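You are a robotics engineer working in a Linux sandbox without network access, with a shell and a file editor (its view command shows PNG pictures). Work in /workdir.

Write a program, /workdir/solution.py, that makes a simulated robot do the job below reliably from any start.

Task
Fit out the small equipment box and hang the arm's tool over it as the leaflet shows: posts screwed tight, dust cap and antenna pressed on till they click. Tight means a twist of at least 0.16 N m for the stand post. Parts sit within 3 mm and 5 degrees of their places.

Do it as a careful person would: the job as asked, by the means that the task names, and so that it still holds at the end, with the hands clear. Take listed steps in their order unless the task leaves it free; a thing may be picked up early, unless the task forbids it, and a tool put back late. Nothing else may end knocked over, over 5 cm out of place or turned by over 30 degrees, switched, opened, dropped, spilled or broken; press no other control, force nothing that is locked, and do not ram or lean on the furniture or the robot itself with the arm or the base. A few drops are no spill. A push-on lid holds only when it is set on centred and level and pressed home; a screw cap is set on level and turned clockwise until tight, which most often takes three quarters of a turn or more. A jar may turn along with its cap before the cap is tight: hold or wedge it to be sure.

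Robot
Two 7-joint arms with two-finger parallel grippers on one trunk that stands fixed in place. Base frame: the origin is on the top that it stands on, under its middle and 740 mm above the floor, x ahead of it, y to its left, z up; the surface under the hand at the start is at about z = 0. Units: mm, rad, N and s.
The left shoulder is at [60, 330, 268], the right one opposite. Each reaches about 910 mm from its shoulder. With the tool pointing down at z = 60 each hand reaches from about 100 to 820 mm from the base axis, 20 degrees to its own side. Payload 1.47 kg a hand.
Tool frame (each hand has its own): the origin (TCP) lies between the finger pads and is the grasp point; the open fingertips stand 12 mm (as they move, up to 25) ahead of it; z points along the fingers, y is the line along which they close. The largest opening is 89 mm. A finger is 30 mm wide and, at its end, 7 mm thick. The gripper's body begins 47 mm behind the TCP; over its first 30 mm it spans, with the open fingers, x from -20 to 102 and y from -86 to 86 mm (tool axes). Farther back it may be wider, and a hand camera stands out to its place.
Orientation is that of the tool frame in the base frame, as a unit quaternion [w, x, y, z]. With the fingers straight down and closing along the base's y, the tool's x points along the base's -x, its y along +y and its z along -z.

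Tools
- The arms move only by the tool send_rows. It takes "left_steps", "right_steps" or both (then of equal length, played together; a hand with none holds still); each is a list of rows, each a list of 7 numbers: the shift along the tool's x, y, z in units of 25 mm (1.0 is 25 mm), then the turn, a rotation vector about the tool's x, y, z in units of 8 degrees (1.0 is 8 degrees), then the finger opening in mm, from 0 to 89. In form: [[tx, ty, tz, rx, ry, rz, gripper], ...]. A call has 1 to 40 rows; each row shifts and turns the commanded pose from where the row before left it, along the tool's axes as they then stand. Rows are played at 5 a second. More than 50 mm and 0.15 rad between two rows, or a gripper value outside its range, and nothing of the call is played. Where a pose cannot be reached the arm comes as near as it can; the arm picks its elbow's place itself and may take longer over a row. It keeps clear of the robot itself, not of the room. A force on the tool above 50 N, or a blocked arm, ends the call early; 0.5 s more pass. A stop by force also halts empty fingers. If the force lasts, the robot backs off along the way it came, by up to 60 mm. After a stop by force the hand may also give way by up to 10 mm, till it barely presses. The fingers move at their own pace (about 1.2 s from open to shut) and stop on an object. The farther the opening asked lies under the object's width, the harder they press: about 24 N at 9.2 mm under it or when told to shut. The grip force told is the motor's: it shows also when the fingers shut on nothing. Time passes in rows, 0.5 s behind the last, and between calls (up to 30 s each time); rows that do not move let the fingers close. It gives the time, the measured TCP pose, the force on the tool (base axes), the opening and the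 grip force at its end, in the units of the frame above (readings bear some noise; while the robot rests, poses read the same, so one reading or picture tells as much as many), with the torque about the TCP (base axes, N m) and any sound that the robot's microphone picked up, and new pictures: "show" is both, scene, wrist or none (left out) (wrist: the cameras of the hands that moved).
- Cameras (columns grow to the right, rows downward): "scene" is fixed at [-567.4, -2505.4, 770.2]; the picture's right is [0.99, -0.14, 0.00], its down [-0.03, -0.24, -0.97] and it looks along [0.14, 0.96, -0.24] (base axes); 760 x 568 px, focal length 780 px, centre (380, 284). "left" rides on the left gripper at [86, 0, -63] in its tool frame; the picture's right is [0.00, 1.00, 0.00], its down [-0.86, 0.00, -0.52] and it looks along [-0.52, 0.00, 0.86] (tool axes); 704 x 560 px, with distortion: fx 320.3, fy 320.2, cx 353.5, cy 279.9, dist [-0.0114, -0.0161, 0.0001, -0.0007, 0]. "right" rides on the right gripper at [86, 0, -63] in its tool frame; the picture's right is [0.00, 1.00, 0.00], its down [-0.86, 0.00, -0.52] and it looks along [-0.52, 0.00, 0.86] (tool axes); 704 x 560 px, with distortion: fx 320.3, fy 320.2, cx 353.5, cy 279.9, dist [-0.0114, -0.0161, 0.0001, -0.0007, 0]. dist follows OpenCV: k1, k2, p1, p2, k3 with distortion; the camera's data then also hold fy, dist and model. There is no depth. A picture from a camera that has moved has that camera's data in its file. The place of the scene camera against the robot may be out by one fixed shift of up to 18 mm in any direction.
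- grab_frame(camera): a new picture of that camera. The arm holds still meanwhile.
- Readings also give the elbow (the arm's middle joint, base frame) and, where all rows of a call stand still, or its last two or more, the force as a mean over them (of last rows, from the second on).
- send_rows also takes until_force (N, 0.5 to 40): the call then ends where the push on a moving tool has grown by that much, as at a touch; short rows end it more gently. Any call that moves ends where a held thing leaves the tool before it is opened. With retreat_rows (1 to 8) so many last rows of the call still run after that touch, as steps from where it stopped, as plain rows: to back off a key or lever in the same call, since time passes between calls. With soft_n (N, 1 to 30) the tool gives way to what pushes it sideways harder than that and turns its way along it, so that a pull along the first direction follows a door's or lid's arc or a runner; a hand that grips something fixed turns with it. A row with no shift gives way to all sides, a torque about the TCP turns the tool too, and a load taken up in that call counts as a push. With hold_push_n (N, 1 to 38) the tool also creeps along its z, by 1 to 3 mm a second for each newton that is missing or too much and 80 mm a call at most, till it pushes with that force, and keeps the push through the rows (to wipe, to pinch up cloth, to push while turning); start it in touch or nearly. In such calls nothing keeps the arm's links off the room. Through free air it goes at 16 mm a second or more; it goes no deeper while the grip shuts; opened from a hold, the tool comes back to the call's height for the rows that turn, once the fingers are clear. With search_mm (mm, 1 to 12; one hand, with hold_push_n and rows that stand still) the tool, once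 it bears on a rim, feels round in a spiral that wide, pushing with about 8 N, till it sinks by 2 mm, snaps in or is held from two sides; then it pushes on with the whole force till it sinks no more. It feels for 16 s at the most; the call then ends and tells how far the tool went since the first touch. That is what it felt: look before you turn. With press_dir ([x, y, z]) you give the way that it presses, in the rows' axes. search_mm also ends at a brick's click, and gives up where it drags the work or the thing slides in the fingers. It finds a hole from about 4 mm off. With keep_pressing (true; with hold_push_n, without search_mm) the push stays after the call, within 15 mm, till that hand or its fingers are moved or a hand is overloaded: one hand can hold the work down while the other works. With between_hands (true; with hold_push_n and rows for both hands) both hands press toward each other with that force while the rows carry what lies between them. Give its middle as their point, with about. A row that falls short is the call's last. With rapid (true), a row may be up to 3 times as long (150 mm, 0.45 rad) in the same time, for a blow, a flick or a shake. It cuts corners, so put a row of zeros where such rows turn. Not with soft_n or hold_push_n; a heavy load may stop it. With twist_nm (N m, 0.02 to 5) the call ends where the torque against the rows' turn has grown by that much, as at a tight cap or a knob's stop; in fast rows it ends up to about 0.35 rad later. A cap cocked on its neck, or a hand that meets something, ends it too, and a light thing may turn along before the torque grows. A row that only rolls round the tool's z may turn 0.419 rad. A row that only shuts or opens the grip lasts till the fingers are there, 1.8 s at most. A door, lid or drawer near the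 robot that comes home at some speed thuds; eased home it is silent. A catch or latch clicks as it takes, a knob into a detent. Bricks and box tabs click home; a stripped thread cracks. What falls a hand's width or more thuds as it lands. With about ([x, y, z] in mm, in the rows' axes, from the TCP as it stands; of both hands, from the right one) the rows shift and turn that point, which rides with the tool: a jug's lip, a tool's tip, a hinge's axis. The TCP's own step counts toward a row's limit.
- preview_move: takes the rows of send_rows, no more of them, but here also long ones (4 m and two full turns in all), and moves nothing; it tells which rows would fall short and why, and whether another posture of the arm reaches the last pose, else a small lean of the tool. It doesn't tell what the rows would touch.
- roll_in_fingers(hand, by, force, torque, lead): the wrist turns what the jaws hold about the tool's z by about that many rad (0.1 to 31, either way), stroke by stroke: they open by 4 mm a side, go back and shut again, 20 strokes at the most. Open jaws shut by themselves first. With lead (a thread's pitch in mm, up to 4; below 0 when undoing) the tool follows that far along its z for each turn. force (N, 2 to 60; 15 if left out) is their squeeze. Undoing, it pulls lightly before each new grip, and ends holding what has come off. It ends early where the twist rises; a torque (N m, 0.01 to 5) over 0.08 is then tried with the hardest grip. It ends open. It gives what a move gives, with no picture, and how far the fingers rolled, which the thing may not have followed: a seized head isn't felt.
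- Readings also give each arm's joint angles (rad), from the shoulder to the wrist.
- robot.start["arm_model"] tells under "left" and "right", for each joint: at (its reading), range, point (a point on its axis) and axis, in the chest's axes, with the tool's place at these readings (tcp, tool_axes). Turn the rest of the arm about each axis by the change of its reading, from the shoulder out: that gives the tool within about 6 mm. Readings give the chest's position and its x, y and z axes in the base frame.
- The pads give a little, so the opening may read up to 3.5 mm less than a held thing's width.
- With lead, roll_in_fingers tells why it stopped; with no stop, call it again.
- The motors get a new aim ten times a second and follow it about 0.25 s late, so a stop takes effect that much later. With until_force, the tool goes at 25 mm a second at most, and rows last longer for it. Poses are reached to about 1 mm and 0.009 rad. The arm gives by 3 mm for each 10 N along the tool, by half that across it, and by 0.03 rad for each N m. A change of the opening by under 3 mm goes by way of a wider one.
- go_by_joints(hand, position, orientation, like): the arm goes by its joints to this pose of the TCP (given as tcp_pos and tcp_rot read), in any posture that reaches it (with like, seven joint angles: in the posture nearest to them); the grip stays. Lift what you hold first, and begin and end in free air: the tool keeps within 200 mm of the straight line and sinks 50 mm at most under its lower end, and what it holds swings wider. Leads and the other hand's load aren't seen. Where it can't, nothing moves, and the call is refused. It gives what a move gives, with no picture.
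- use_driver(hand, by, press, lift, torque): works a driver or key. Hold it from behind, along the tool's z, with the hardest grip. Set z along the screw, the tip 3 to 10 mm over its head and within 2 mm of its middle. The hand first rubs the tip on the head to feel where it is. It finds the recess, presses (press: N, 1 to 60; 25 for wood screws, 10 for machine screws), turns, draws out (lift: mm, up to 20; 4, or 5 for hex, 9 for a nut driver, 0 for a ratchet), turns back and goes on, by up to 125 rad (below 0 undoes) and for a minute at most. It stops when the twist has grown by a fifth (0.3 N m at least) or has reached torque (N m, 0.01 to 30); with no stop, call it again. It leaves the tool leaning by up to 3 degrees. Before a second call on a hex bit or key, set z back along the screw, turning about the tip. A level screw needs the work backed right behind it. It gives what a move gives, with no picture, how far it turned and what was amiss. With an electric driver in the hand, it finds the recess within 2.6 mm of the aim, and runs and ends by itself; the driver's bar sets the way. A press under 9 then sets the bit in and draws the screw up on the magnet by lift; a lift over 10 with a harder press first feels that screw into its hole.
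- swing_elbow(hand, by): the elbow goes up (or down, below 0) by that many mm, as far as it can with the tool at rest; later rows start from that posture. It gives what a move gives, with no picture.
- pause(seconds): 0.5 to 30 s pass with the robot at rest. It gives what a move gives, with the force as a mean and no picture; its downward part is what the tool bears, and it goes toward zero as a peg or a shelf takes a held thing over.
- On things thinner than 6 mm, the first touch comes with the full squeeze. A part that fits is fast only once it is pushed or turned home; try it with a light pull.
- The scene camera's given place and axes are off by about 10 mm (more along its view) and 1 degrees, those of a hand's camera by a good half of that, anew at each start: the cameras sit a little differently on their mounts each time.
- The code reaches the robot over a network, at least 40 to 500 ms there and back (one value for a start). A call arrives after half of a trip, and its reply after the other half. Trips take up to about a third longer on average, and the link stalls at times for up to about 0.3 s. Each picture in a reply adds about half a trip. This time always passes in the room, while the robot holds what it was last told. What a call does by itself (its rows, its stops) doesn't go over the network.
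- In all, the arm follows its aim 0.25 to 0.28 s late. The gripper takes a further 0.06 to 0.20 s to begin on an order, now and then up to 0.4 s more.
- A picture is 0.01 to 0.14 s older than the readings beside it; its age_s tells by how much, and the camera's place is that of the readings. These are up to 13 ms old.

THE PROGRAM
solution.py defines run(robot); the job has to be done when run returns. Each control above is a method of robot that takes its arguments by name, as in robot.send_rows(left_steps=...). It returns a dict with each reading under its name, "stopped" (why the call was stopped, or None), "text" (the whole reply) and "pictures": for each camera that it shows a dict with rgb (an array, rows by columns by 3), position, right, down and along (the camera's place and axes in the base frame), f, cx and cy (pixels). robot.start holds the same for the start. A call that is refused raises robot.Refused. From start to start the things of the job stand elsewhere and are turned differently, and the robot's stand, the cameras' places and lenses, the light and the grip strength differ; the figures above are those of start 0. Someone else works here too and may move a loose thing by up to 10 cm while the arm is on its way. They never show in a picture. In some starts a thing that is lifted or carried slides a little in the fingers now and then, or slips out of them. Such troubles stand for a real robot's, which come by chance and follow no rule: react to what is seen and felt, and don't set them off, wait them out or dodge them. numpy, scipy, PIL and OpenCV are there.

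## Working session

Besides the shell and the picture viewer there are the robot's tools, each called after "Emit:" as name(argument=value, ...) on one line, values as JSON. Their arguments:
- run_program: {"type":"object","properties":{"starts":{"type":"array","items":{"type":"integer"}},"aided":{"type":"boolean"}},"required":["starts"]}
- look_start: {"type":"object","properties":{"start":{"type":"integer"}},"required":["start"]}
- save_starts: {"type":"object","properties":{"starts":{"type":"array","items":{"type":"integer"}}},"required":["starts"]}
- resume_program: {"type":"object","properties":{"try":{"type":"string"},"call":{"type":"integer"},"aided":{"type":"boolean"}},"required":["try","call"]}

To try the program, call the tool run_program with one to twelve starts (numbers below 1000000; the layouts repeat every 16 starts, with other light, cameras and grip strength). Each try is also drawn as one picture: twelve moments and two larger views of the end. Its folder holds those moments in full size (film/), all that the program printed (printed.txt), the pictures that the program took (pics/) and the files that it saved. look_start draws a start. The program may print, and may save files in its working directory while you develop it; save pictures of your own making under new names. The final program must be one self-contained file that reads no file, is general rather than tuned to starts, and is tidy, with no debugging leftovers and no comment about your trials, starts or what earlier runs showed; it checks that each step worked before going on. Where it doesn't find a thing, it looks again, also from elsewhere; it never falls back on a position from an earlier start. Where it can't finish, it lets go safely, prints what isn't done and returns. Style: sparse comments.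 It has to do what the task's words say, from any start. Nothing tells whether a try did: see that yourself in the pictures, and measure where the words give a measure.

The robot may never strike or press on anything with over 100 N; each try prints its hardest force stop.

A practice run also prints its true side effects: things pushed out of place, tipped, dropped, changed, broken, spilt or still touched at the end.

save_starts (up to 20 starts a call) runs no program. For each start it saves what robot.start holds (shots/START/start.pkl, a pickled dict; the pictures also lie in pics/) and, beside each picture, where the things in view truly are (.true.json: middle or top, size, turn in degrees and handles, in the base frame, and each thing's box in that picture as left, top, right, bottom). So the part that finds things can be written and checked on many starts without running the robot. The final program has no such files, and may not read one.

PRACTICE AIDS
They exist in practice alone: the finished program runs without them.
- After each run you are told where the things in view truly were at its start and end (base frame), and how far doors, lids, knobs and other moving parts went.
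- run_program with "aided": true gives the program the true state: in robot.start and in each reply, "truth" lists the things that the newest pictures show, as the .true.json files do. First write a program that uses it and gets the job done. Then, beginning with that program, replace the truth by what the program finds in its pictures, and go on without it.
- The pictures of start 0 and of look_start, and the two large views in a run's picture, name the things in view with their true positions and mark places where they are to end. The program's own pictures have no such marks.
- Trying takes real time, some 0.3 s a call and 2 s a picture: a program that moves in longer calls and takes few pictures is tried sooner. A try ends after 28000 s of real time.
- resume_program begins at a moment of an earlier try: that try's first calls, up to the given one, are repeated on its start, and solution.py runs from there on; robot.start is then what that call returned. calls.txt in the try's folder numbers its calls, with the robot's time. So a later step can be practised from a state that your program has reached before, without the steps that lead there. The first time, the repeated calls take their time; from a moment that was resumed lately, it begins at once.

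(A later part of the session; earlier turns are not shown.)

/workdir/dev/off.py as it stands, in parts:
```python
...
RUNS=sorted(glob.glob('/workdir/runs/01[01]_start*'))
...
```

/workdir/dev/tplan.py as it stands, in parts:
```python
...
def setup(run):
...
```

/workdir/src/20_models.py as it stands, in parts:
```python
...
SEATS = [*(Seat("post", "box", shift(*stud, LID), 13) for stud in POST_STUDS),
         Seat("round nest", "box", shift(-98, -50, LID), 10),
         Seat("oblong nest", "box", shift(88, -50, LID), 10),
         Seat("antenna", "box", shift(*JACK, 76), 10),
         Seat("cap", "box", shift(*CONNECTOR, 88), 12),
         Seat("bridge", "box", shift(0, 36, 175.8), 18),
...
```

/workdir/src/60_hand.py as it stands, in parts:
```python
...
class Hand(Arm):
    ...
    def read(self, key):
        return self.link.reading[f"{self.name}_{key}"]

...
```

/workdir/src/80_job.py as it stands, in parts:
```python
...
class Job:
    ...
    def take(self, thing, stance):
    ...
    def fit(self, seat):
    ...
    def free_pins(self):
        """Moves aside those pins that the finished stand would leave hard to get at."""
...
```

```bash
cd /workdir && cat src/80_* dev/wrap.py dev/tplan.py
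```

```text
# ---------------------------------------------------------------- the job

class Job:

    def __init__(self, robot):
        self.link = Link(robot)
        self.hands = [Hand(self.link, name) for name in HANDS]
        self.bench = Bench(self.hands)
        self.scout, self.checked = Scout(self.bench), set()

    # ------------------------------------------------------------ taking up and setting down

    def check_round(self, view, spot):
        """Makes sure that the things about a spot are still where they were."""
        for thing in self.bench.things:
            near = not thing.lost and np.linalg.norm(thing.middle - spot) < 200 + thing.kind.shape.radius
            if near and thing not in self.checked and self.scout.belied(thing, [view]):
                self.checked.add(thing)
                self.look_for(thing)
                raise Changed(f"the {thing.name} has been moved")

    def look_for(self, thing):
        for hand in self.hands:
            if hand.pose[2, 3] < 250:
                hand.line(up(hand.aim, 60), until_force=6)
        self.scout.hunt(thing)

    def take(self, thing, stance):
        hand, grasp = stance.hand, stance.grasp
        hand.grip(grasp.opening)
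        self.bench.travel(hand, stance.behind)
        view = hand.look()
        if self.scout.refit(thing, view) < LIKELY:
            raise Trouble(f"the {thing.name} is not where it was")
        self.check_round(view, thing.middle)
        target = thing.pose @ stance.spin @ grasp.pose
        if max(gap(target, stance.pose)) > 4:
            raise Changed(f"the {thing.name} lies differently")
        if not hand.feel(*(target @ shift(z=-d) for d in (45, 18, 0)), step=15, force=6):
            hand.failed.append(stance.pose)
            hand.line(target @ shift(z=-Stance.BACK))
            raise Trouble(f"the fingers did not get to the {thing.name}")
        hand.grip(0)
        if abs(hand.width - grasp.width) > (3 if grasp.exact else 0.7 * grasp.width):
            hand.failed.append(stance.pose)
            hand.grip(grasp.opening)
            self.back_off(hand)
            raise Trouble(f"the fingers did not close well on the {thing.name}")
        offset = (inverse(target) @ hand.pose)[:3, 3] * (1, 0, 1)
        if thing.name == "post" and thing.base is self.bench.the("box") and grasp.exact:
            hand.roll(-2 * math.pi * (THREAD + 1) / PITCH)
            hand.grip(0)
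        hand.load, hand.taken_at = thing, hand.pose
        hand.grasp = Grasp(grasp.pose @ shift(*offset), hand.width, grasp.cost, grasp.exact)
        if not hand.line(up(hand.aim, LIFT), step=15, until_force=15):
            self.release(hand, hand.load_pose, None)
            raise Trouble(f"the {thing.name} did not come up")

    def back_off(self, hand):
        hand.line(hand.aim @ shift(z=-15), hand.aim @ shift(z=-Stance.BACK), step=15)

    def release(self, hand, pose, base):
        thing, hand.load = hand.load, None
        hand.grip(max(hand.grasp.width + 9, hand.width))
        thing.put(pose, base)
        self.back_off(hand)

    def lay(self, hand, pose, stance):
        """Sets the held thing down on the table."""
        thing = hand.load
        self.bench.travel(hand, stance.above)
        view = hand.look()
        self.check_round(view, pose[:3, 3])
        if thing.name != "pin":
            self.scout.refit_load(hand, view)
        target = pose @ stance.spin @ hand.grasp.pose
        hand.feel(up(target, 20), up(target, -3), step=6, force=3)
        self.release(hand, pose, None)
        if self.scout.refit(thing, hand.look(), 10) < SURE:
            self.look_for(thing)

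    def put_down(self, hand):
        """Sets the held thing down wherever that can be done."""
        for pose in itertools.chain(*self.bench.free_places(hand.load)):
            stance = self.bench.stance(hand, hand.load, hand.grasp, pose, LIFT, 25)
            try:
                if stance:
                    return self.lay(hand, pose, stance)
            except (Blocked, Changed):
                if not hand.load:
                    return None
        raise Hopeless(f"there is no place to set the {hand.load.name} down")

    # ------------------------------------------------------------ fitting

    def aim_at(self, hand, seat, stance):
        """Looks at the seat and at the held thing; gives the pose in which the hand would seat it."""
        view = hand.look()
        self.scout.refit_load(hand, view)
        for name in dict.fromkeys(("box", seat.base)):
            if not self.scout.confirm(self.bench.the(name), view):
                self.look_for(self.bench.the(name))
                raise Changed(f"the {name} has been moved")
        target = self.bench.goal(seat) @ stance.spin @ hand.grasp.pose
        if max(gap(target, stance.pose)) > 8:
            raise Changed(f"the {seat.name} or its seat has shifted")
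        return target

    def insert(self, hand, seat, stance):
        """Lowers the held thing onto its seat, feeling for the way in where it has to."""
        self.bench.travel(hand, stance.above)
        target = self.aim_at(hand, seat, stance)
        hand.feel(up(target, seat.entry + 14))
        target = self.aim_at(hand, seat, stance)
        self.link.snapped = False
        heights = [seat.entry + 8, seat.entry + 3, *range(seat.entry - 15, 20, -20), -3]
        hand.feel(*(up(target, height) for height in heights), step=4)

        def short(by):
            return not self.link.snapped and hand.pose[2, 3] - target[2, 3] > by + THREAD * (seat.name == "post")

        if short(1.5):
            hand.press(9)
        if short(3):
            hand.press(10, search_mm=4)
        if short(3):
            hand.line(up(hand.aim, target[2, 3] + seat.rise - hand.aim[2, 3]), step=10, until_force=15)
            raise Changed(f"the {seat.name} did not go in")

    def fasten(self, hand, seat):
        """Screws or presses the held thing home, where it needs that; tells whether it is fast."""
        if seat.name == "post":
            return any("rose to the torque" in hand.roll(25, torque=TIGHT) for _ in range(2))
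        for force in (10, 16, 22) if seat.name in ("antenna", "cap") else ():
            if not self.link.snapped:
                hand.press(force)
        return True

    def deliver(self, hand, seat, stance):
        thing = hand.load
        for _ in range(3):
            try:
                self.insert(hand, seat, stance)
                break
            except (Blocked, Changed) as trouble:
                hand.failed += [stance.pose] * isinstance(trouble, Blocked)
                stance = self.bench.stance(hand, thing, hand.grasp, self.bench.goal(seat), seat.rise, 25)
                if not stance:
                    raise Trouble(f"the {thing.name} cannot be brought to its seat") from trouble
        else:
            raise Trouble(f"the {thing.name} does not go in")
        fast = self.fasten(hand, seat)
        pose = self.bench.goal(seat) @ stance.spin
        self.release(hand, pose, self.bench.the(seat.base))
        if not fast or seat.name in ("antenna", "cap") and not self.link.snapped:
            raise Trouble(f"the {thing.name} is not fast")
        if not self.scout.seated(thing, pose, [hand.look()]):
            views = self.scout.look_from(self.scout.viewpoints(thing.middle, 3, self.scout.others(thing), 200))
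            self.scout.confirm(self.bench.the("box"), views[0])
            if not self.scout.seated(thing, self.bench.goal(seat) @ stance.spin, views):
                raise Trouble(f"the {thing.name} is not in its place")
        thing.seat = seat

    def next_move(self, seat):
        """The thing to fetch for a seat, its next carry, and the seat if that goes straight there."""
        goal, things = self.bench.goal(seat), self.bench.loose(seat.name)
        things = [thing for thing in things if thing.rides(self.bench.the("box"))] or things
        best, limit = (things[0], None), 30
        for thing in things:
            plan = self.bench.plan(thing, thing.pose, goal, seat.rise, limit)
            if plan:
                best, limit = (thing, plan), plan.cost
        for thing in things if limit > EASY else ():
            plan = self.bench.relay(thing, goal, seat.rise, limit if best[1] else 50, self.bench)
            if plan:
                return thing, plan, None
        return *best, seat

    def carry(self, thing, plan, seat=None):
        """Carries a thing to its seat or to another place; after trouble the hands are empty and all is found."""
        hand = plan.take.hand
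        try:
            self.take(thing, plan.take)
            if seat:
                self.deliver(hand, seat, plan.leave)
            else:
                self.lay(hand, plan.goal, plan.leave)
        except Trouble as trouble:
            if isinstance(trouble, Blocked) and not hand.load:
                hand.failed.append(plan.take.pose)
            elif hand.load or not isinstance(trouble, Changed):
                self.recover(hand, thing)

    def recover(self, hand, thing):
        try:
            if hand.load:
                return self.put_down(hand)
        except Trouble:
            pass
        return self.look_for(thing)

    def fit(self, seat):
        for _ in range(8):
            thing, plan, to_seat = self.next_move(seat)
            if not plan:
                break
            self.carry(thing, plan, to_seat)
            if thing.seat:
                return
        raise Hopeless(f"the {seat.name} could not be fitted")

    def free_pins(self):
        """Moves aside those pins that the finished stand would leave hard to get at."""
        later, seat = Bench(self.hands), SEATS[-1]
        later.things = [thing for thing in self.bench.things if thing.name == "pin" or thing.name not in HOLDS]
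        for other in SEATS[:-2]:
            later.things.append(Thing(KINDS[other.name]))
            later.things[-1].put(later.goal(other))
        goal = later.goal(seat)
        for pin in self.bench.loose("pin"):
            for _ in range(4):
                direct = later.plan(pin, pin.pose, goal, seat.rise, 30)
                if direct and direct.cost < EASY:
                    break
                late = later.relay(pin, goal, seat.rise, direct.cost if direct else 50, later) or direct
                early = self.bench.relay(pin, goal, seat.rise, late.cost if late else 50, later)
                if not early:
                    break
                self.carry(pin, early)

    def inspect(self):
        """Looks the whole stand over; what is not in its place counts as not fitted."""
        box = self.bench.the("box")
        views = self.scout.look_from(self.scout.viewpoints(apply(box.pose, (0, 0, 130)), 4, []))
        for view in views:
            self.scout.confirm(box, view)
        for thing in self.bench.riders(box):
            score, shown = match(thing.kind.shape, thing.pose, views, self.bench.solids(thing))
            if thing.seat and score < BELIED and shown > 0.35:
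                thing.seat = None
                self.look_for(thing)

    def work(self):
        self.scout.take_stock()
        self.free_pins()
        for _ in range(2):
            for seat in self.bench.open_seats():
                self.fit(seat)
            self.inspect()
            if not self.bench.open_seats():
                break

    def finish(self):
        """Lets go of anything still held, low over the table if it has no better place, and clears the hands away."""
        for hand in self.hands:
            try:
                if hand.load:
                    hand.feel(up(hand.aim, -hand.aim[2, 3]), force=4)
                    self.release(hand, hand.load_pose, None)
            except Trouble:
                hand.grip(89)
        for hand in self.hands:
            try:
                self.bench.park(hand)
            except Trouble:
                hand.line(up(hand.aim, 100), until_force=6)


def run(robot):
    job = Job(robot)
    try:
        job.work()
    except (Trouble, Hopeless, robot.Refused) as reason:
        print(f"Stopped: {reason}.")
    job.finish()
    undone = [seat.name for seat in job.bench.open_seats()]
    print(f"Not fitted: {', '.join(undone)}." if undone else "The box is fitted out and the tool hangs over it.")


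# ======== development wrapper
import pickle, time, traceback, os
np.set_printoptions(suppress=True, precision=1, linewidth=250)
def log(*a, end='\n'):
    with open('log.txt', 'a') as f: f.write(' '.join(str(x) for x in a) + end)
def sv(v): return '(' + ' '.join(f'{x:.1f}'.replace('-0.0', '0').replace('.0', '') for x in v) + ')'
def ps(T):
    return 'None' if T is None else f"{sv(T[:3,3])} y{heading(T[:3,0]):.0f} l{lean(T):.0f}"
def dif(A, B):
    r = np.degrees(rotvec(B[:3,:3]@A[:3,:3].T))
    return sv(B[:3,3]-A[:3,3]) + ('/' + sv(r) if np.abs(r).max() > 0.25 else '')
class Spy:
    def __init__(s, robot): s.r = robot; s.start = robot.start; s.Refused = robot.Refused; s.n = OFFSET; s.truth = None; s.pics = 0; s.clock = 0
    def __getattr__(s, name):
        def f(**k):
            s.n += 1
            h = k.get('hand') or k.get('camera') or ('left' if 'left_steps' in k else 'right')
            try: r = getattr(s.r, name)(**k)
            except s.r.Refused as e:
                log(f'! #{s.n} {name} {h} REFUSED {e}', sv(k.get('position', [])), sv(k.get('like', []))); raise
            if r.get('truth'): s.truth = r['truth']
            if name in ('grab_frame', 'preview_move'): return r
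            s.clock = r['clock']
            extra = [l[:130] for l in r['text'].split('\n') if l and not l.startswith(('left_', 'right_', 'clock', 'chest', 'head', 'left joints', 'right joints'))]
            if r['stopped'] and not any(r['stopped'][:40] in l for l in extra): extra.append('STOP:' + r['stopped'][:130])
            extra = ['TOUCH' if 'as much as was asked' in l else l for l in extra]
            opts = {a: b for a, b in k.items() if a in ('hold_push_n', 'search_mm', 'by')}
            odd = name == 'go_by_joints' and np.abs(np.subtract(r[h+'_joint angles'], k['like'])).max() > 0.6
            mark = '!' if 'search_mm' in k or odd or any(w in ' '.join(extra) for w in ('reach', 'blocked', 'force', 'left the', 'thud', 'pop', 'crack')) else '-' if extra or opts else '.'
            log(f"{mark} #{s.n} {name[:4]} {h[0]} t{r['clock']:.0f} {sv(r[h+'_tcp_pos'])} F{sv(r[h+'_wrist_force'])} w{r[h+'_grip_width']}", opts or '', *extra,
                *(['q', sv(r[h+'_joint angles']), sv(k['like'])] if odd else []))
            return r
        return f
def patch(cls, name):
    def deco(g):
        old = getattr(cls, name)
        setattr(cls, name, lambda self, *a, **k: g(old, self, *a, **k))
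    return deco
def dump_things(T): return [(t.name, None if t.local is None else t.pose, t.base and T.index(t.base)) for t in T]
@patch(Hand, 'look')
def _(old, self):
    v = old(self); r = self.link.robot; r.pics += 1; v.name = f'{r.pics:03d}{self.name[0]}'
    cv2.imwrite(f'v{v.name}.png', v.rgb[:, :, ::-1]); T = JOB[0].bench.things
    pickle.dump(dict(told=v.told, focal=v.focal, centre=v.centre, dist=v.dist, width=self.width, fix=self.camera.fix, wood=self.camera.wood, truth=r.truth, pose=self.pose, aim=self.aim, taken_at=self.taken_at,
                     load=self.load and T.index(self.load), grasp=self.load and self.grasp.pose, things=dump_things(T)), open(f'v{v.name}.pk', 'wb'))
    return v
def true_error(thing):
    tr = [t for t in JOB[0].link.robot.truth or [] if t['name'].endswith(thing.name)]
    if not tr or thing.lost: return ''
    t = min(tr, key=lambda t: np.linalg.norm(t['centre'] - thing.middle)); e = t['centre'] - thing.middle
    return f"{'TRUE!' if np.abs(e).max() > 2.2 else 'true'}{sv(e)}" + (f" y{t['yaw']:.0f}" if thing.kind.symmetry else '') + (f" tilt{t['tilt']}" if t['tilt'] else '')
@patch(Scout, 'refit')
def _(old, self, thing, view, *a):
    before = thing.pose; s = old(self, thing, view, *a)
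    log('!' if s < SURE else '-', f'{view.name} refit {thing.name} {s:.2f} by {dif(before, thing.pose)} {true_error(thing)}'); return s
@patch(Scout, 'confirm')
def _(old, self, thing, view):
    before = thing.pose; s = old(self, thing, view)
    log('!' if not s or gap(before, thing.pose)[0] > 1.5 else '.', f'{view.name} confirm {thing.name} {s} by {dif(before, thing.pose)} {true_error(thing)}'); return s
@patch(Scout, 'seated')
def _(old, self, thing, pose, views):
    s = old(self, thing, pose, views)
    log('-' if s else '!', f'{views[0].name} seated {thing.name} {s} {match(thing.kind.shape, thing.pose, views, self.bench.solids(thing))[0]:.2f} {dif(pose, thing.pose)} {true_error(thing)}'); return s
@patch(Scout, 'refit_load')
def _(old, self, hand, view):
    g = hand.grasp.pose; s = old(self, hand, view); now = inverse(hand.grasp.pose); m = hand.load.kind.shape.middle; d = apply(now, m) - apply(inverse(g), m)
    log('!' if np.abs(d).max() > 1.5 or s < LIKELY else '-', f'{view.name} inhand {s:.2f} (was {match(hand.load.kind.shape, view.hand_pose @ inverse(g), [view], [])[0]:.2f}) {sv(d)}/{np.degrees(rotvec(now[:3,:3] @ g[:3,:3]))[1]:.1f} {true_error(hand.load)}'); return s
@patch(Scout, 'candidates')
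def _(old, self, thing, votes):
    thing.scores = []
    for c in old(self, thing, votes): thing.scores.append(round(float(c[0]), 2)); yield c
@patch(Scout, 'locate')
def _(old, self, thing, votes):
    t = time.process_time(); again = thing.local is not None; old(self, thing, votes)
    log('!' if again or max(thing.scores) < SURE else '.', f'locate {thing.name} {thing.scores}', 'LOST' if thing.lost else ps(thing.pose), thing.base.name if thing.base else '', true_error(thing) if again else '', f'{time.process_time()-t:.0f}s')
@patch(Job, 'carry')
def _(old, self, thing, p, seat=None):
    log('+', f'carry {thing.name} {ps(thing.pose)} {p.take.hand.name} tilt {180-lean(p.take.grasp.pose):.0f} w{p.take.grasp.width} cost {p.take.grasp.cost:.1f}+{p.take.cost:.1f}+{p.leave.cost:.1f}', '' if seat else f'VIA {ps(p.goal)}', 'flip' * int(min(p.take.at[5], p.leave.at[5]) < 0), f'#{self.link.robot.n} cpu {time.process_time():.0f}')
    return old(self, thing, p, seat)
@patch(Scout, 'take_stock')
def _(old, self):
    if os.path.exists(RESUME):
        S = pickle.load(open(RESUME, 'rb'))
        for h, (fix, wood) in zip(self.hands, S['cams']): h.camera.fix, h.camera.wood = fix, wood; h.opening = h.width
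        T = self.bench.things = [Thing(KINDS[n]) for n, p, b in S['things']]
        for t, (n, p, b) in zip(T, S['things']): t.put(p)
        for t, (n, p, b) in zip(T, S['things']):
            if b is not None: t.put(p, T[b])
        for i, j in S['done']: T[i].seat = SEATS[j]
        return
    old(self); save('S')
@patch(Job, 'free_pins')
def _(old, self):
    if not RESUME or RESUME.endswith('S.pk'): old(self)
def save(j):
    J = JOB[0]; T = J.bench.things
    pickle.dump(dict(call=J.link.robot.n, cams=[(h.camera.fix, h.camera.wood) for h in J.hands], things=dump_things(T), done=[(i, SEATS.index(t.seat)) for i, t in enumerate(T) if t.seat]), open(f'state{j}.pk', 'wb'))
    log('.', f'STEP {j} after call #{J.link.robot.n}')
@patch(Job, 'fit')
def _(old, self, seat):
    save(SEATS.index(seat)); return old(self, seat)
for _cls in (Trouble, Hopeless):
    def _tinit(self, *a): log('! TROUBLE', type(self).__name__, *a); Exception.__init__(self, *a)
    _cls.__init__ = _tinit
@patch(Job, '__init__')
def _(old, self, robot):
    JOB[:] = [self]; old(self, robot)
@patch(Job, 'finish')
def _(old, self):
    save('E'); old(self); log('+ OPEN', [s.name for s in self.bench.open_seats()])
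JOB, RESUME, OFFSET = [], '', 0
_run = run
def run(robot):
    global OFFSET
    t = time.time()
    if RESUME: OFFSET = pickle.load(open(RESUME, 'rb')).get('call', 0)
    if 'arm_model' not in robot.start: robot.start['arm_model'] = pickle.load(open(os.path.dirname(RESUME) + '/start.pk', 'rb'))['arm_model']
    pickle.dump({k: v for k, v in robot.start.items() if k != 'pictures'}, open('start.pk', 'wb'))
    spy = Spy(robot)
    try: _run(spy)
    except BaseException: log('! CRASH', ' | '.join(traceback.format_exc().split('\n')[-8:])); print(traceback.format_exc()[-300:])
    log(f'+ END sim {spy.clock:.0f}s real {time.time()-t:.0f}s cpu {time.process_time():.0f}s calls {spy.n} pics {spy.pics}')
import glob
exec(open('/workdir/dev/off.py').read())
for _f in sorted(glob.glob('/workdir/src/[6-8]*.py')): exec(compile(open(_f).read(),_f,'exec'))
import sys; sys.path.insert(0,'/workdir/dev')
import lay
class FakeHand(Hand):
    joints=None; width=40
class FakeRobot: pass
def setup(run):
    V,truth=loadviews(run); truth+=[t for t in lay.things(int(run[-2:])%16) if not any(o['name']==t['name'] and np.linalg.norm(np.subtract(t['centre'],o['centre']))<35 for o in truth)]
    r=FakeRobot(); r.start=pickle.load(open(run+'/start.pk','rb')); J=Job(r)
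    for h in J.hands: h.__class__=FakeHand; h.joints=h.parked
    seen=set()
    for t in truth:
        n,T=truepose(t)
        if n=='leaflet' and n in seen: continue
        seen.add(n); th=Thing(KINDS[KN.get(n,n)]); th.put(T); J.bench.things.append(th)
    J.out=[]; J.t=time.time()
    def carry(th,p,seat=None):
        b=J.bench; a,c=p[:2]; h=a.hand; tp=time.time()-J.t; t=time.time()
        for o in J.hands:
            if o is not h: o.joints=o.parked
        h.width=a.grasp.opening; r1=b.route(h,a.behind)
        h.joints=a.above; h.load=th; h.grasp=a.grasp; h.width=a.grasp.width; r2=b.route(h,c.above)
        h.load=None; h.joints=c.behind; th.put(p.goal,seat and b.the(seat.base)); th.seat=seat; r3=b.route(h,h.parked); tr=time.time()-t
        rs=[len(r) if r else '!!' for r in (r1,r2,r3)]
        if p.cost>9 or not seat or '!!' in rs or tp>8 or tr>5 or max(rs)>6:
            J.out.append(f"{th.name[:4]} {h.name[0]} t{180-lean(a.grasp.pose):.0f} w{a.grasp.width} {a.grasp.cost:.0f}+{a.cost:.0f}+{c.cost:.0f} r{rs}"+' flip'*int(min(a.at[5],c.at[5])<0)+f' {tp:.0f}s/{tr:.0f}s'+('' if seat else f' VIA'))
        J.t=time.time()
    J.carry=carry
    return J
if __name__=='__main__':
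  for i in sys.argv[1:]:
    J=setup(RUNS[int(i)]); t0=time.time(); J.free_pins(); J.out.append(f'built from {time.time()-t0:.0f}s'); J.t=time.time()
    try:
        for seat in SEATS: J.fit(seat)
    except Hopeless as e: J.out.append(f'!!{e}')
    print(i,' | '.join(J.out),f'{time.time()-t0:.0f}s',flush=True)
```

```bash
cd /workdir && cat src/40_* src/45_*; cat dev/off.py dev/ed.py
```

```text
# ---------------------------------------------------------------- pictures

def sample(image, uv):
    """The image at these points, given in rows."""
    return cv2.remap(image, uv.astype(np.float32), None, cv2.INTER_LINEAR)


class Camera:
    """A hand's camera: how its place differs from the one told, and how the table looks to it."""

    def __init__(self):
        self.fix, self.wood = np.eye(4), np.zeros(3, np.float32)


class View:
    """A picture, with the robot's own parts that stood in its way."""

    def __init__(self, picture, camera, robot_parts):
        self.camera, self.robot_parts = camera, robot_parts
        axes = np.column_stack([picture[k] for k in ("right", "down", "along")])
        self.told = frame(picture["position"], Rotation.from_matrix(axes).as_matrix())
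        self.focal = np.array([picture["f"], picture.get("fy", picture["f"])])
        self.centre = np.array([picture["cx"], picture["cy"]]) - 0.5
        self.dist = np.array(picture.get("dist", np.zeros(5)), float)
        self.rgb = np.ascontiguousarray(picture["rgb"], np.uint8)
        self.size = np.array(self.rgb.shape[1::-1])

    @property
    def pose(self):
        return self.told @ self.camera.fix

    @property
    def hand_pose(self):
        return self.told @ inverse(MOUNT)

    @property
    def eye(self):
        return self.pose[:3, 3]

    def project(self, points):
        """Pixels of base-frame points, and which of them are in the picture."""
        pose = self.pose
        c = (points - pose[:3, 3]) @ pose[:3, :3]
        depth = np.maximum(c[..., 2], 1e-3)
        x, y = c[..., 0] / depth, c[..., 1] / depth
        r = np.minimum(x * x + y * y, 3.0)
        k1, k2, p1, p2, k3 = self.dist
        scale = 1 + r * (k1 + r * (k2 + r * k3))
        uv = np.stack([x * scale + 2 * p1 * x * y + p2 * (r + 2 * x * x),
                       y * scale + 2 * p2 * x * y + p1 * (r + 2 * y * y)], -1) * self.focal + self.centre
        return uv, (r < 3) & (depth > 20) & (uv > 3).all(-1) & (uv < self.size - 4).all(-1)

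    def rays(self, uv):
        """Unit rays through pixels, in the camera's own axes."""
        flat = cv2.undistortPoints(((uv - self.centre) / self.focal)[:, None], np.eye(3), self.dist)
        return unit(np.c_[flat[:, 0], np.ones(len(uv))])

    @cached_property
    def lab(self):
        lab = cv2.cvtColor(self.rgb.astype(np.float32) / 255, cv2.COLOR_RGB2LAB)
        return cv2.GaussianBlur(lab * np.float32([2.55, 2.5, 2.5]), (0, 0), 0.7)

    @cached_property
    def grain(self):
        """Edge direction as a doubled angle, scaled from 0 (no edge) to 1; sharp and blurred."""
        gx, gy = (cv2.Sobel(self.lab, -1, i, 1 - i, scale=1 / 8) for i in (1, 0))
        doubled = np.dstack([(gx * gx - gy * gy).sum(2), 2 * (gx * gy).sum(2)])
        strength = (gx * gx + gy * gy).sum(2)
        sharp = doubled / (strength + cv2.dilate(strength, np.ones((3, 3))) + 40)[..., None] * 2
        return sharp, cv2.GaussianBlur(sharp, (0, 0), 2)

    def tints(self):
        """Red and blue against green, and brightness, as logarithms."""
        r, g, b = np.log(cv2.GaussianBlur(self.rgb, (0, 0), 0.8).astype(np.float32) + 8).transpose(2, 0, 1)
        return np.dstack([r - g, b - g, g])

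    @cached_property
    def paints(self):
        """Each pixel's paint; UNSEEN where the robot itself is in the way."""
        red, blue, light = (self.tints() - self.camera.wood).transpose(2, 0, 1)
        paints = np.select(
            [red < -0.5, red > 0.5, (blue < -0.5) & (red < 0.2), (red > 0.08) & (red + blue > 0.21),
             red > 0.14, light < -1.05, light < -0.3, blue < 0.1],
            [BLUE, RED, YELLOW, SALMON, ORANGE, DARK, GREY, WOOD], LIGHT).astype(np.uint8)
        w, h = self.size // 8
        uv = np.stack(np.meshgrid(np.arange(w), np.arange(h)), -1).reshape(-1, 2) * 8 + 3.5
        own = hidden(apply(self.pose, self.rays(uv) * 250), self.eye, self.robot_parts, 3)
        own = cv2.resize(own.reshape(h, w).astype(np.uint8), paints.shape[::-1], interpolation=cv2.INTER_NEAREST)
        paints[own > 0] = UNSEEN
        return paints


def hidden(points, eye, blockers, grow):
    """Which points lie behind one of the placed shapes."""
    out = np.zeros(len(points), bool)
    if not len(points):
        return out
    rays = points - eye
    for shape, T in blockers:
        middle = apply(T, shape.middle) - eye
        along = np.clip(rays @ middle / (rays * rays).sum(1), 0, 1)
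        near = np.linalg.norm(middle - rays * along[:, None], axis=1) < shape.radius + grow
        if near.any():
            back = inverse(T)
            out[near] |= shape.hides(apply(back, points[near]), apply(back, eye), grow)
    return out


def screened(points, eye, blockers):
    """Which points lie behind or at the very edge of placed shapes, not counting those that they rest on."""
    return hidden(points + 4 * unit(eye - points), eye, blockers, 1.0)


class Group:
    """Placed shapes that are matched to pictures as one."""

    def __init__(self, parts):
        self.parts, self.middle = parts, parts[0][0].middle

    def edges(self, eye):
        found = []
        for i, (shape, T) in enumerate(self.parts):
            points, tangents = shape.edges(apply(inverse(T), eye))
            points = apply(T, points)
            seen = ~screened(points, eye, self.parts[:i] + self.parts[i + 1:])
            found.append(np.c_[points, tangents @ T[:3, :3].T][seen])
        return np.hsplit(np.vstack(found), 2)


def balance(camera, views):
    """Learns the table's colour as this camera shows it."""
    table = np.mgrid[0:600:15, -500:500:15, 0:1].reshape(3, -1).T.astype(float)
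    tints = []
    for view in views:
        uv, shown = view.project(table)
        tints.append(sample(view.tints(), uv[shown][None])[0])
    tints = np.vstack(tints)
    warmth = tints[:, 0] - tints[:, 1]
    camera.wood = np.median(tints[warmth > np.percentile(warmth, 80) - 0.15], 0)


def calibrate(views):
    """Finds how each camera really sits, from features that the pictures share."""
    cameras = list({id(v.camera): v.camera for v in views}.values())
    sift, matcher = cv2.SIFT_create(2500, contrastThreshold=0.008), cv2.BFMatcher()
    features = []
    for view in views:
        keys, notes = sift.detectAndCompute(cv2.cvtColor(view.rgb, cv2.COLOR_RGB2GRAY), None)
        rays = view.rays(np.array([k.pt for k in keys]) - 0.25)
        free = ~hidden(apply(view.told, rays * 300), view.eye, view.robot_parts, 14)
        notes = np.sqrt(notes / notes.sum(1, keepdims=True))
        features.append((rays[free], notes[free]))
    pairs, rays = [], []
    for i, j in itertools.combinations(range(len(views)), 2):
        if np.linalg.norm(views[i].eye - views[j].eye) < 450:
            for best, second in matcher.knnMatch(features[i][1], features[j][1], k=2):
                if best.distance < 0.8 * second.distance:
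                    pairs.append((i, j))
                    rays.append((features[i][0][best.queryIdx], features[j][0][best.trainIdx]))
    pairs, rays = np.array(pairs), np.array(rays)
    told = np.array([v.told for v in views])
    owner = [cameras.index(v.camera) for v in views]

    def fixes(x):
        return np.array([nudged(np.eye(4), twist, np.zeros(3)) for twist in x.reshape(-1, 6)])

    def meet(x, use):
        poses = (told @ fixes(x)[owner])[pairs[use]]
        a, b = np.einsum("nkij,nkj->kni", poses[..., :3, :3], rays[use])
        between, normal = poses[:, 1, :3, 3] - poses[:, 0, :3, 3], np.cross(a, b)
        sine = np.maximum(np.linalg.norm(normal, axis=1), 1e-6)
        s, t = ((np.cross(between, d) * normal).sum(1) / sine ** 2 for d in (b, a))
        pixel = np.hypot(s, t) / views[0].focal[0] + 1e-6
        height = (poses[:, 0, 2, 3] + a[:, 2] * s + poses[:, 1, 2, 3] + b[:, 2] * t) / 2
        sane = (np.minimum(s, t) > 100) & (np.maximum(s, t) < 800) & (sine > 0.12)
        return (between * normal).sum(1) / sine / pixel, height * sine / pixel, sane

    def residuals(x, use, table):
        miss, height, _ = meet(x, use)
        return np.r_[miss, height[table[use]], x / np.tile([60, 60, 60, 6, 6, 6], len(cameras))]

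    x = np.zeros(6 * len(cameras))
    for limit in (16, 6, 2.5, 1.2, 1.0):
        miss, height, sane = meet(x, slice(None))
        use, table = sane & (np.abs(miss) < limit), np.abs(height) < (limit if limit < 3 else 0)
        x = least_squares(residuals, x, args=(use, table), loss="cauchy", f_scale=limit / 4).x
    for camera, fix in zip(cameras, fixes(x)):
        camera.fix = fix


class Sight:
    """The edge points of a placed shape that one view shows, and how a small move shifts them."""

    def __init__(self, shape, T, view, blockers, moves, most):
        eye = view.eye
        points, tangents = shape.edges(apply(inverse(T), eye))
        points, tangents = apply(T, points), tangents @ T[:3, :3].T
        uv, shown = view.project(points)
        shown[shown] = ~(hidden(points[shown], eye, view.robot_parts, 2.5) | screened(points[shown], eye, blockers))
        keep = np.flatnonzero(shown)
        keep = keep[np.linspace(0, len(keep) - 1, min(most, len(keep))).astype(int)]
        self.view, self.share = view, shown.mean() if len(shown) else 0.0
        points, self.uv = points[keep], uv[keep]
        along = unit(view.project(points + 0.1 * tangents[keep])[0] - self.uv)
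        self.normal = along[:, ::-1] * (1, -1)
        arms = points - apply(T, shape.middle)
        flow = moves[:, None, :3] + np.cross(np.radians(moves[:, None, 3:]), arms)
        self.flow = (view.project(points + 0.01 * flow)[0] - self.uv) / 0.01

    def support(self, steps, blurred):
        """Summed edge support after each of these steps along the moves."""
        nx, ny = self.normal.T
        grain = sample(self.view.grain[blurred], self.uv + np.tensordot(steps, self.flow, 1))
        return grain[..., 0] @ (nx * nx - ny * ny) + grain[..., 1] @ (2 * nx * ny)

    def offsets(self, reach):
        """For each point the distance to the likeliest edge across it, in pixels, and its weight."""
        s = np.arange(-reach - 0.5, reach + 0.6, 0.25)
        uv = (self.uv[:, None] + self.normal[:, None] * s[:, None]).astype(np.float32)
        profile = cv2.remap(self.view.lab, uv, None, cv2.INTER_CUBIC)
        slope, s = np.linalg.norm(profile[:, 4:] - profile[:, :-4], axis=2), s[2:-2]
        before, here, after = slope[:, :-2], slope[:, 1:-1], slope[:, 2:]
        peaks = here * ((here >= before) & (here > after))
        i, j = np.arange(len(uv)), (peaks * np.exp(-(s[1:-1] / reach) ** 2)).argmax(1)
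        bend = np.minimum(before - 2 * here + after, -1e-6)[i, j]
        offset = s[1:-1][j] + np.clip(0.125 * (before - after)[i, j] / bend, -0.25, 0.25)
        return offset, peaks[i, j] ** 2 / (peaks[i, j] ** 2 + 80)


def sights(shape, T, views, blockers, moves, most):
    found = (Sight(shape, T, view, blockers, moves, most) for view in views)
    return [s for s in found if len(s.uv) >= 6]


def match(shape, T, views, blockers):
    """How well the pictures bear a pose out (0 to 1), and how many whole views' worth they show."""
    seen = sights(shape, T, views, blockers, np.eye(6)[:1], 400)
    shown = sum(s.share for s in seen)
    total = sum(s.support(np.zeros((1, 1)), False)[0] / len(s.uv) * s.share for s in seen)
    return total / max(shown, 1e-6), shown


def seek(shape, T, views, blockers, moves, rounds=(1, 0.4)):
    """The best pose within about one of each of the moves (rows of shifts and turns)."""
    random = np.random.default_rng(0)
    for scale in rounds:
        seen = sights(shape, T, views, blockers, moves, 90)
        if not seen:
            break
        best = np.zeros(len(moves))
        for spread, blurred in ((scale, True), (scale / 3, True), (scale / 6, False)):
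            steps = best + spread * random.uniform(-1, 1, (50 * len(moves), len(moves)))
            steps[0] = best
            best = steps[sum(s.support(steps, blurred) * s.share / len(s.uv) for s in seen).argmax()]
        T = nudged(T, best @ moves, apply(T, shape.middle))
    return T


def polish(shape, T, views, blockers, moves, reaches=(3, 2, 1.5)):
    """The pose fitted to the edges, with the moves' sizes as a weak prior."""
    moved = np.zeros(len(moves))
    for reach in reaches:
        seen = sights(shape, T, views, blockers, moves, 400)
        if not seen:
            break
        slopes = np.vstack([(s.flow * s.normal).sum(2).T for s in seen])
        offset, trust = np.hstack([s.offsets(reach) for s in seen])
        step = np.zeros(len(moves))
        for width in np.geomspace(reach, reach / 4, 4):
            w = trust / (1 + ((offset - slopes @ step) / width) ** 2) ** 2 / 4
            step = np.linalg.solve(slopes.T @ (slopes * w[:, None]) + np.eye(len(moves)),
                                   slopes.T @ (w * offset) - moved)
        T, moved = nudged(T, step @ moves, apply(T, shape.middle)), moved + step
    return T


# ---------------------------------------------------------------- finding things

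BENCH = ((-120, -720), (780, 720))
CELL = 4


class Votes:
    """What paints a set of views shows at each spot over a patch of the bench, level by level."""

    def __init__(self, views, patch=BENCH):
        self.views, self.counts = views, {}
        self.spots = np.stack(np.meshgrid(*(np.arange(a, b, CELL, dtype=float) for a, b in zip(*patch)),
                                          indexing="ij"), -1)

    def level(self, z):
        return np.dstack([self.spots, np.full(self.spots.shape[:2], z)])

    def likeness(self, paints, z, taken):
        """From below -1 where the table is seen through a spot, to 1 where it has these paints."""
        points = self.level(z)
        if z not in self.counts:
            counts = np.zeros((BLUE + 1, *points.shape[:2]), np.uint8)
            for view in self.views:
                uv, shown = view.project(points)
                u, v = np.rint(uv[shown]).astype(int).T
                counts[(view.paints[v, u], *np.nonzero(shown))] += 1
            self.counts[z] = counts
        counts = self.counts[z].astype(np.float32)
        like, wood = counts[list(paints)].sum(0), counts[WOOD]
        other = counts[WOOD + 1:].sum(0) - like
        likeness = (like - 1.5 * wood) / (like + wood + 0.5 * other + 0.3)
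        for shape, T in taken:
            near = np.linalg.norm(points - apply(T, shape.middle), axis=2) < shape.radius
            near[near] = shape.distance(apply(inverse(T), points[near])) < 2
            likeness[near] = np.minimum(likeness[near], 0)
        return likeness

    def guesses(self, kind, rest, taken, most):
        """Poses at which the thing, resting so, would explain the paints best."""
        shape, middle = kind.shape, apply(rest, kind.shape.middle)
        rest = shift(-middle[0], -middle[1]) @ rest
        cloud = shape.middle + np.random.default_rng(0).uniform(-1, 1, (20000, 3)) * shape.radius
        heights = apply(rest, cloud[shape.distance(cloud) < 0])[:, 2]
        levels = sorted({4 + 8 * int(z // 8) for z in np.percentile(heights, (45, 70, 88))})
        stride = 2 if shape.radius > 150 else 1
        maps = [self.likeness(kind.paints, z, taken)[::stride, ::stride] for z in levels]
        n = math.ceil((shape.radius + 16) / CELL / stride)
        around = np.mgrid[-n:n + 1, -n:n + 1, 0:1][..., 0].transpose(1, 2, 0) * CELL * stride
        span = 360 if lean(rest) > 1 else kind.symmetry
        yaws = np.linspace(0, span, round(span * max(shape.radius, 28) / 800) or 1, endpoint=False)
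        scores = np.zeros((len(yaws), *maps[0].shape), np.float32)
        for score, yaw in zip(scores, yaws):
            for z, likeness in zip(levels, maps):
                d = shape.distance(apply(inverse(turn(Z, yaw) @ rest), around + Z * z))
                inside, outside = np.clip(0.5 - d / CELL, 0, 1), (d > 4) & (d < 16)
                kernel = inside / max(inside.sum(), 1) - 0.4 * outside / outside.sum()
                score += cv2.filter2D(likeness, -1, kernel.astype(np.float32)) / len(levels)
        spots, found, best = self.spots[::stride, ::stride], [], scores.max()
        while len(found) < most and scores.max() > max(0.2, 0.6 * best):
            k, i, j = np.unravel_index(scores.argmax(), scores.shape)
            found.append((float(scores[k, i, j]), shift(*spots[i, j]) @ turn(Z, yaws[k]) @ rest))
            alike = np.abs((yaws - yaws[k] + span / 2) % max(span, 1) - span / 2) < 25
            near = np.linalg.norm(spots - spots[i, j], axis=2) < 8 + 0.25 * shape.radius
            scores[alike[:, None, None] & near] = -1
        return found


def freedom(kind, T, size, tilting=False):
    """The moves a thing has where it rests, each shifting it by about so many mm."""
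    angle = math.degrees(size / kind.shape.radius)
    moves = [np.r_[size * X, 0, 0, 0], np.r_[size * Y, 0, 0, 0]]
    if kind.symmetry or lean(T) > 20:
        moves.append(np.r_[0, 0, 0, angle * Z])
    if tilting:
        across = [axis for axis in T[:3, :3].T[:3 if kind.symmetry else 2]]
        moves = moves[:2] + [np.r_[size * Z, 0, 0, 0]] + [np.r_[0, 0, 0, angle * axis] for axis in across]
    return np.array(moves)


def nearest(views, point, count):
    """The views that show a point best."""
    shown = [v for v in views if v.project(point)[1] and not hidden(point[None], v.eye, v.robot_parts, 0)[0]]
    return sorted(shown or views, key=lambda v: np.linalg.norm(v.eye - point))[:count]


def settle(kind, T, views, others, size, tilting=False):
    """The best supported pose within about so many mm of this one, with its score."""
    views = nearest(views, apply(T, kind.shape.middle), 10)
    T = seek(kind.shape, T, views, others, freedom(kind, T, size, tilting))
    T = polish(kind.shape, T, views, others, freedom(kind, T, min(size, 4), tilting))
    score, shown = match(kind.shape, T, views, others)
    return score * shown / (shown + 0.1), T


def find(kind, rest, votes, others, tilting=False):
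    """The best supported pose of a thing that rests so among the others, with its score."""
    tried = []
    for vote, T in votes.guesses(kind, rest, others, 10):
        views = nearest(votes.views, apply(T, kind.shape.middle), 7)
        T = seek(kind.shape, T, views, others, freedom(kind, T, 6 + kind.shape.radius / 15, tilting), (1,))
        score, shown = match(kind.shape, T, views, others)
        tried.append((score * shown / (shown + 0.3) * vote ** 0.5, T))
    tried.sort(key=first, reverse=True)
    return max((settle(kind, T, votes.views, others, 8 if tilting else 4, tilting) for _, T in tried[:3]),
               key=first, default=(0.0, None))
import pickle,glob,sys,time,os,json
TABLE_W=1
for _f in sorted(glob.glob('/workdir/src/[1-5]*.py')): exec(compile(open(_f).read(),_f,'exec'))
np.set_printoptions(suppress=True,precision=2,linewidth=200)
def at(x,y,yaw=0,z=0): return shift(x,y,z)@turn(Z,yaw)
def loadviews(run,cal=True):
    cams={'L':Camera(),'R':Camera()}; V={}; truth=[]
    for f in sorted(glob.glob(run+'/[LR]??.pkl')):
        d=pickle.load(open(f,'rb')); n=f.split('/')[-1][:-4]; d['rgb']=cv2.imread(f[:-4]+'.png')[:,:,::-1]
        h='left' if n[0]=='L' else 'right'
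        v=View(d,cams[n[0]],[]); v.name=n; v.read=d['read']; v.hand=h
        v.robot_parts=[(gripper(round(min(89,d['read'][h+'_grip_width']))),v.told@inverse(MOUNT))]+POLE
        V[n]=v
        for t in d.get('truth') or []:
            if not any(t['name']==o['name'] and np.linalg.norm(np.subtract(t['centre'],o['centre']))<3 for o in truth): truth.append(t)
    if cal and os.path.exists(run+'/fix.npy'):
        cams['L'].fix,cams['R'].fix=np.load(run+'/fix.npy')
    return V,truth
SH={'box':BOX,'block':PEG_BLOCK,'cradle':CRADLE,'leaflet':LEAFLET,'post':POST,'round':ROUND_NEST,'oblong':OBLONG_NEST,'antenna':ANTENNA,'cap':CAP,'bridge':BRIDGE,'tool':TOOL,'pin':PIN}
def truepose(t):
    n=t['name'].split(); n=n[-2] if n[-1]=='nest' else n[-1]; x,y,z=t['centre']; T=at(x,y,t['yaw'],max(0,t['foot_top_z'][0]))
    if n=='pin': T=at(x,y,t['yaw'],8)@turn(X,90)
    if n=='leaflet': T=T@shift(y=-96.5)@turn(X,-29)
    if n=='tool' and t['tilt']>10: T=at(x,y,t['yaw'],z)@turn(Y,t['tilt'])@shift(z=-65)
    return n,T
def over(items,v,size=400,blockers=(),pad=10):
    A=[Sight(sh,T,v,blockers,np.eye(6)[:1],2000).uv for sh,T in items]; a=np.vstack(A)
    if not len(a): return np.zeros((size,size,3),np.uint8)
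    c=(a.min(0)+a.max(0))/2; half=(a.max(0)-a.min(0)).max()/2+pad; s=size/2/half
    M=np.array([[s,0,size/2-c[0]*s],[0,s,size/2-c[1]*s]]); im=cv2.warpAffine(v.rgb[:,:,::-1].copy(),M,(size,size),flags=cv2.INTER_CUBIC)
    for p in a*s+M[:,2]: cv2.circle(im,(int(p[0]*8),int(p[1]*8)),6,(0,255,0),-1,cv2.LINE_AA,3)
    cv2.putText(im,getattr(v,'name',''),(2,12),0,0.45,(255,0,255),1)
    return im
def tile(ims,out='/workdir/pics/m.png',rows=1):
    n=(len(ims)+rows-1)//rows; R=[]
    for r in range(rows):
        g=ims[r*n:(r+1)*n]
        if not g: continue
        h=max(i.shape[0] for i in g); R.append(np.hstack([np.pad(i,((0,h-i.shape[0]),(0,3),(0,0))) for i in g]))
    w=max(i.shape[1] for i in R)
    cv2.imwrite(out,np.vstack([np.pad(i,((0,3),(0,w-i.shape[1]),(0,0))) for i in R]))
RUNS=sorted(glob.glob('/workdir/runs/01[01]_start*'))
KN={'block':'peg block','round':'round nest','oblong':'oblong nest'}
def loadv(f):
    f=glob.glob(f if f.endswith('.pk') else f+'*.pk')[0]
    d=pickle.load(open(f,'rb')); c=Camera(); c.fix,c.wood=d['fix'],d['wood']; T=d['told']
    v=View(dict(right=T[:3,0],down=T[:3,1],along=T[:3,2],position=T[:3,3],f=d['focal'][0],fy=d['focal'][1],cx=d['centre'][0]+.5,cy=d['centre'][1]+.5,dist=d['dist'],rgb=cv2.imread(f[:-3]+'.png')[:,:,::-1]),c,POLE)
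    v.robot_parts=POLE+[(gripper(d['width']),v.hand_pose)]; v.d=d; v.name=f.split('/')[-1][1:-3]
    v.things=[(KINDS[n].shape,P) for n,P,b in d['things']]; v.names=[n for n,P,b in d['things']]
    if d['load'] is not None: v.held=(KINDS[d['things'][d['load']][0]].shape,v.hand_pose@inverse(d['grasp'])); v.things[d['load']]=v.held
    return v
def full(v,items=None,s=1.0):
    im=cv2.resize(v.rgb[:,:,::-1].copy(),None,fx=s,fy=s,interpolation=cv2.INTER_CUBIC)
    for it in (v.things if items is None else items):
        for p in (Sight(*it,v,[o for o in v.things if o[0] is not it[0]],np.eye(6)[:1],2000).uv+.5)*s-.5: cv2.circle(im,(int(p[0]*8),int(p[1]*8)),5,(0,255,0),-1,cv2.LINE_AA,3)
    cv2.putText(im,v.name,(2,14),0,0.5,(255,0,255),1); return im
import os; os.chdir('/workdir')
def sub(f,a,b):
    f='src/'+[x for x in os.listdir('src') if x.startswith(str(f))][0] if isinstance(f,int) else f
    s=open(f).read(); assert s.count(a)==1,(f,a,s.count(a)); open(f,'w').write(s.replace(a,b))
def between(f,a,b,new):
    f='src/'+[x for x in os.listdir('src') if x.startswith(str(f))][0] if isinstance(f,int) else f
    s=open(f).read(); assert s.count(a)==1,(f,a,s.count(a)); i=s.index(a); j=s.index(b,i) if b else len(s); open(f,'w').write(s[:i]+new+s[j:])
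```

```bash
cd /workdir && export OMP_NUM_THREADS=1 OPENBLAS_NUM_THREADS=1; (timeout 500 python -m cProfile -o /tmp/p7.prof dev/tplan.py 7 13 14 15 > /tmp/p7.txt 2>&1 &) ; cat > /tmp/t6.py <<'E'
import sys; sys.argv=['x']
__name__='m'
exec(open('/workdir/dev/tplan.py').read())
J=setup(RUNS[6]); t0=time.time()
oc=J.carry
def c(th,p,seat=None):
    print(f'{time.time()-t0:.0f}s carry',th.name,p.cost,p.take.grasp.cost,p.take.cost,p.leave.cost,seat and 'seat',flush=True); oc(th,p,seat); print('  ',f'{time.time()-t0:.0f}s',J.out[-1:],flush=True)
J.carry=c
J.free_pins(); print('free',time.time()-t0,flush=True)
for seat in SEATS: J.fit(seat)
E
timeout 500 python /tmp/t6.py; cat /tmp/p7.txt
```

```text
37s carry pin 10.71681608760625 5.0 5.390000209576758 0.3268158780294931 None
   37s ['pin r t90 w16 5+5+0 r[3, 4, 2] 37s/0s VIA']
free 88.04310822486877
89s carry post 1.1064982890112576 0.0 0.8494751160391161 0.25702317297214156 seat
   89s ['post l t0 w26 0+1+0 r[3, 2, 2] 51s/0s']
93s carry post 2.169563180719373 0.0 1.9525455900014528 0.21701759071792007 seat
   93s ['post l t0 w26 0+1+0 r[3, 2, 2] 51s/0s']
122s carry round nest 8.090402820399314 4.076923076923077 3.674853801947987 0.33862594152825026 seat
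   123s ['roun l t30 w50 4+4+0 r[4, 4, 3] 30s/1s']
135s carry oblong nest 9.773200138442734 3.5 5.379182157015644 0.8940179814270888 seat
   136s ['oblo r t15 w77 4+5+1 r[3, 10, 3] flip 12s/1s']
136s carry antenna 0.7639543983852771 0.0 0.6675050273088824 0.09644937107639474 seat
   137s ['oblo r t15 w77 4+5+1 r[3, 10, 3] flip 12s/1s']
151s carry cap 5.080650697936655 2.0 2.5706864318637015 0.5099642660729535 seat
   152s ['cap r t15 w25 2+3+1 r[3, 4, 2] 15s/0s']
152s carry bridge 6.093546001518532 3.9999999999999996 1.8711876208821452 0.22235838063638702 seat
   152s ['cap r t15 w25 2+3+1 r[3, 4, 2] 15s/0s']
153s carry tool 6.605758653000811 4.2 1.9205652923398073 0.48519336066100405 seat
   154s ['cap r t15 w25 2+3+1 r[3, 4, 2] 15s/0s']
235s carry pin 14.844175857799232 5.0 0.3268158780294931 9.51735997976974 seat
   236s ['pin r t90 w16 5+0+10 r[2, 5, 9] 81s/1s']
267s carry pin 31.325260985959282 14.166666666666666 16.186581966216714 0.9720123530759055 None
   268s ['pin l t90 w42 14+16+1 r[5, 4, 2] 31s/1s VIA']
270s carry pin 9.964636225278637 5.0 3.416200381439791 1.5484358438388448 seat
   270s ['pin r t90 w16 5+3+2 r[6, 4, 3] 2s/1s']
7 built from 3s | oblo r t15 w77 4+4+1 r[4, 5, 3] flip 11s/1s | cap l t30 w25 4+7+1 r[2, 2, 3] 131s/0s 161s
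13 built from 2s | oblo l t15 w45 2+6+1 r[4, 4, 4] flip 29s/1s VIA | pin l t90 w16 5+5+1 r[7, 5, 3] 1s/1s 43s
```

```bash
cd /workdir && sleep 20; cat /tmp/p7.txt; python -c "
import pstats; pstats.Stats('/tmp/p7.prof').sort_stats('cumtime').print_stats(28)" | cut -c1-150 | tail -34
```

```text
7 built from 3s | oblo r t15 w77 4+4+1 r[4, 5, 3] flip 11s/1s | cap l t30 w25 4+7+1 r[2, 2, 3] 131s/0s 161s
13 built from 2s | oblo l t15 w45 2+6+1 r[4, 4, 4] flip 29s/1s VIA | pin l t90 w16 5+5+1 r[7, 5, 3] 1s/1s 43sTraceback (most recent call last):
  File "<string>", line 2, in <module>
    import pstats; pstats.Stats('/tmp/p7.prof').sort_stats('cumtime').print_stats(28)
                   ~~~~~~~~~~~~^^^^^^^^^^^^^^^^
    self.init(arg)
    ~~~~~~~~~^^^^^
    self.load_stats(arg)
    ~~~~~~~~~~~~~~~^^^^^
    with open(arg, 'rb') as f:
         ~~~~^^^^^^^^^^^
FileNotFoundError: [Errno 2] No such file or directory: '/tmp/p7.prof'
```

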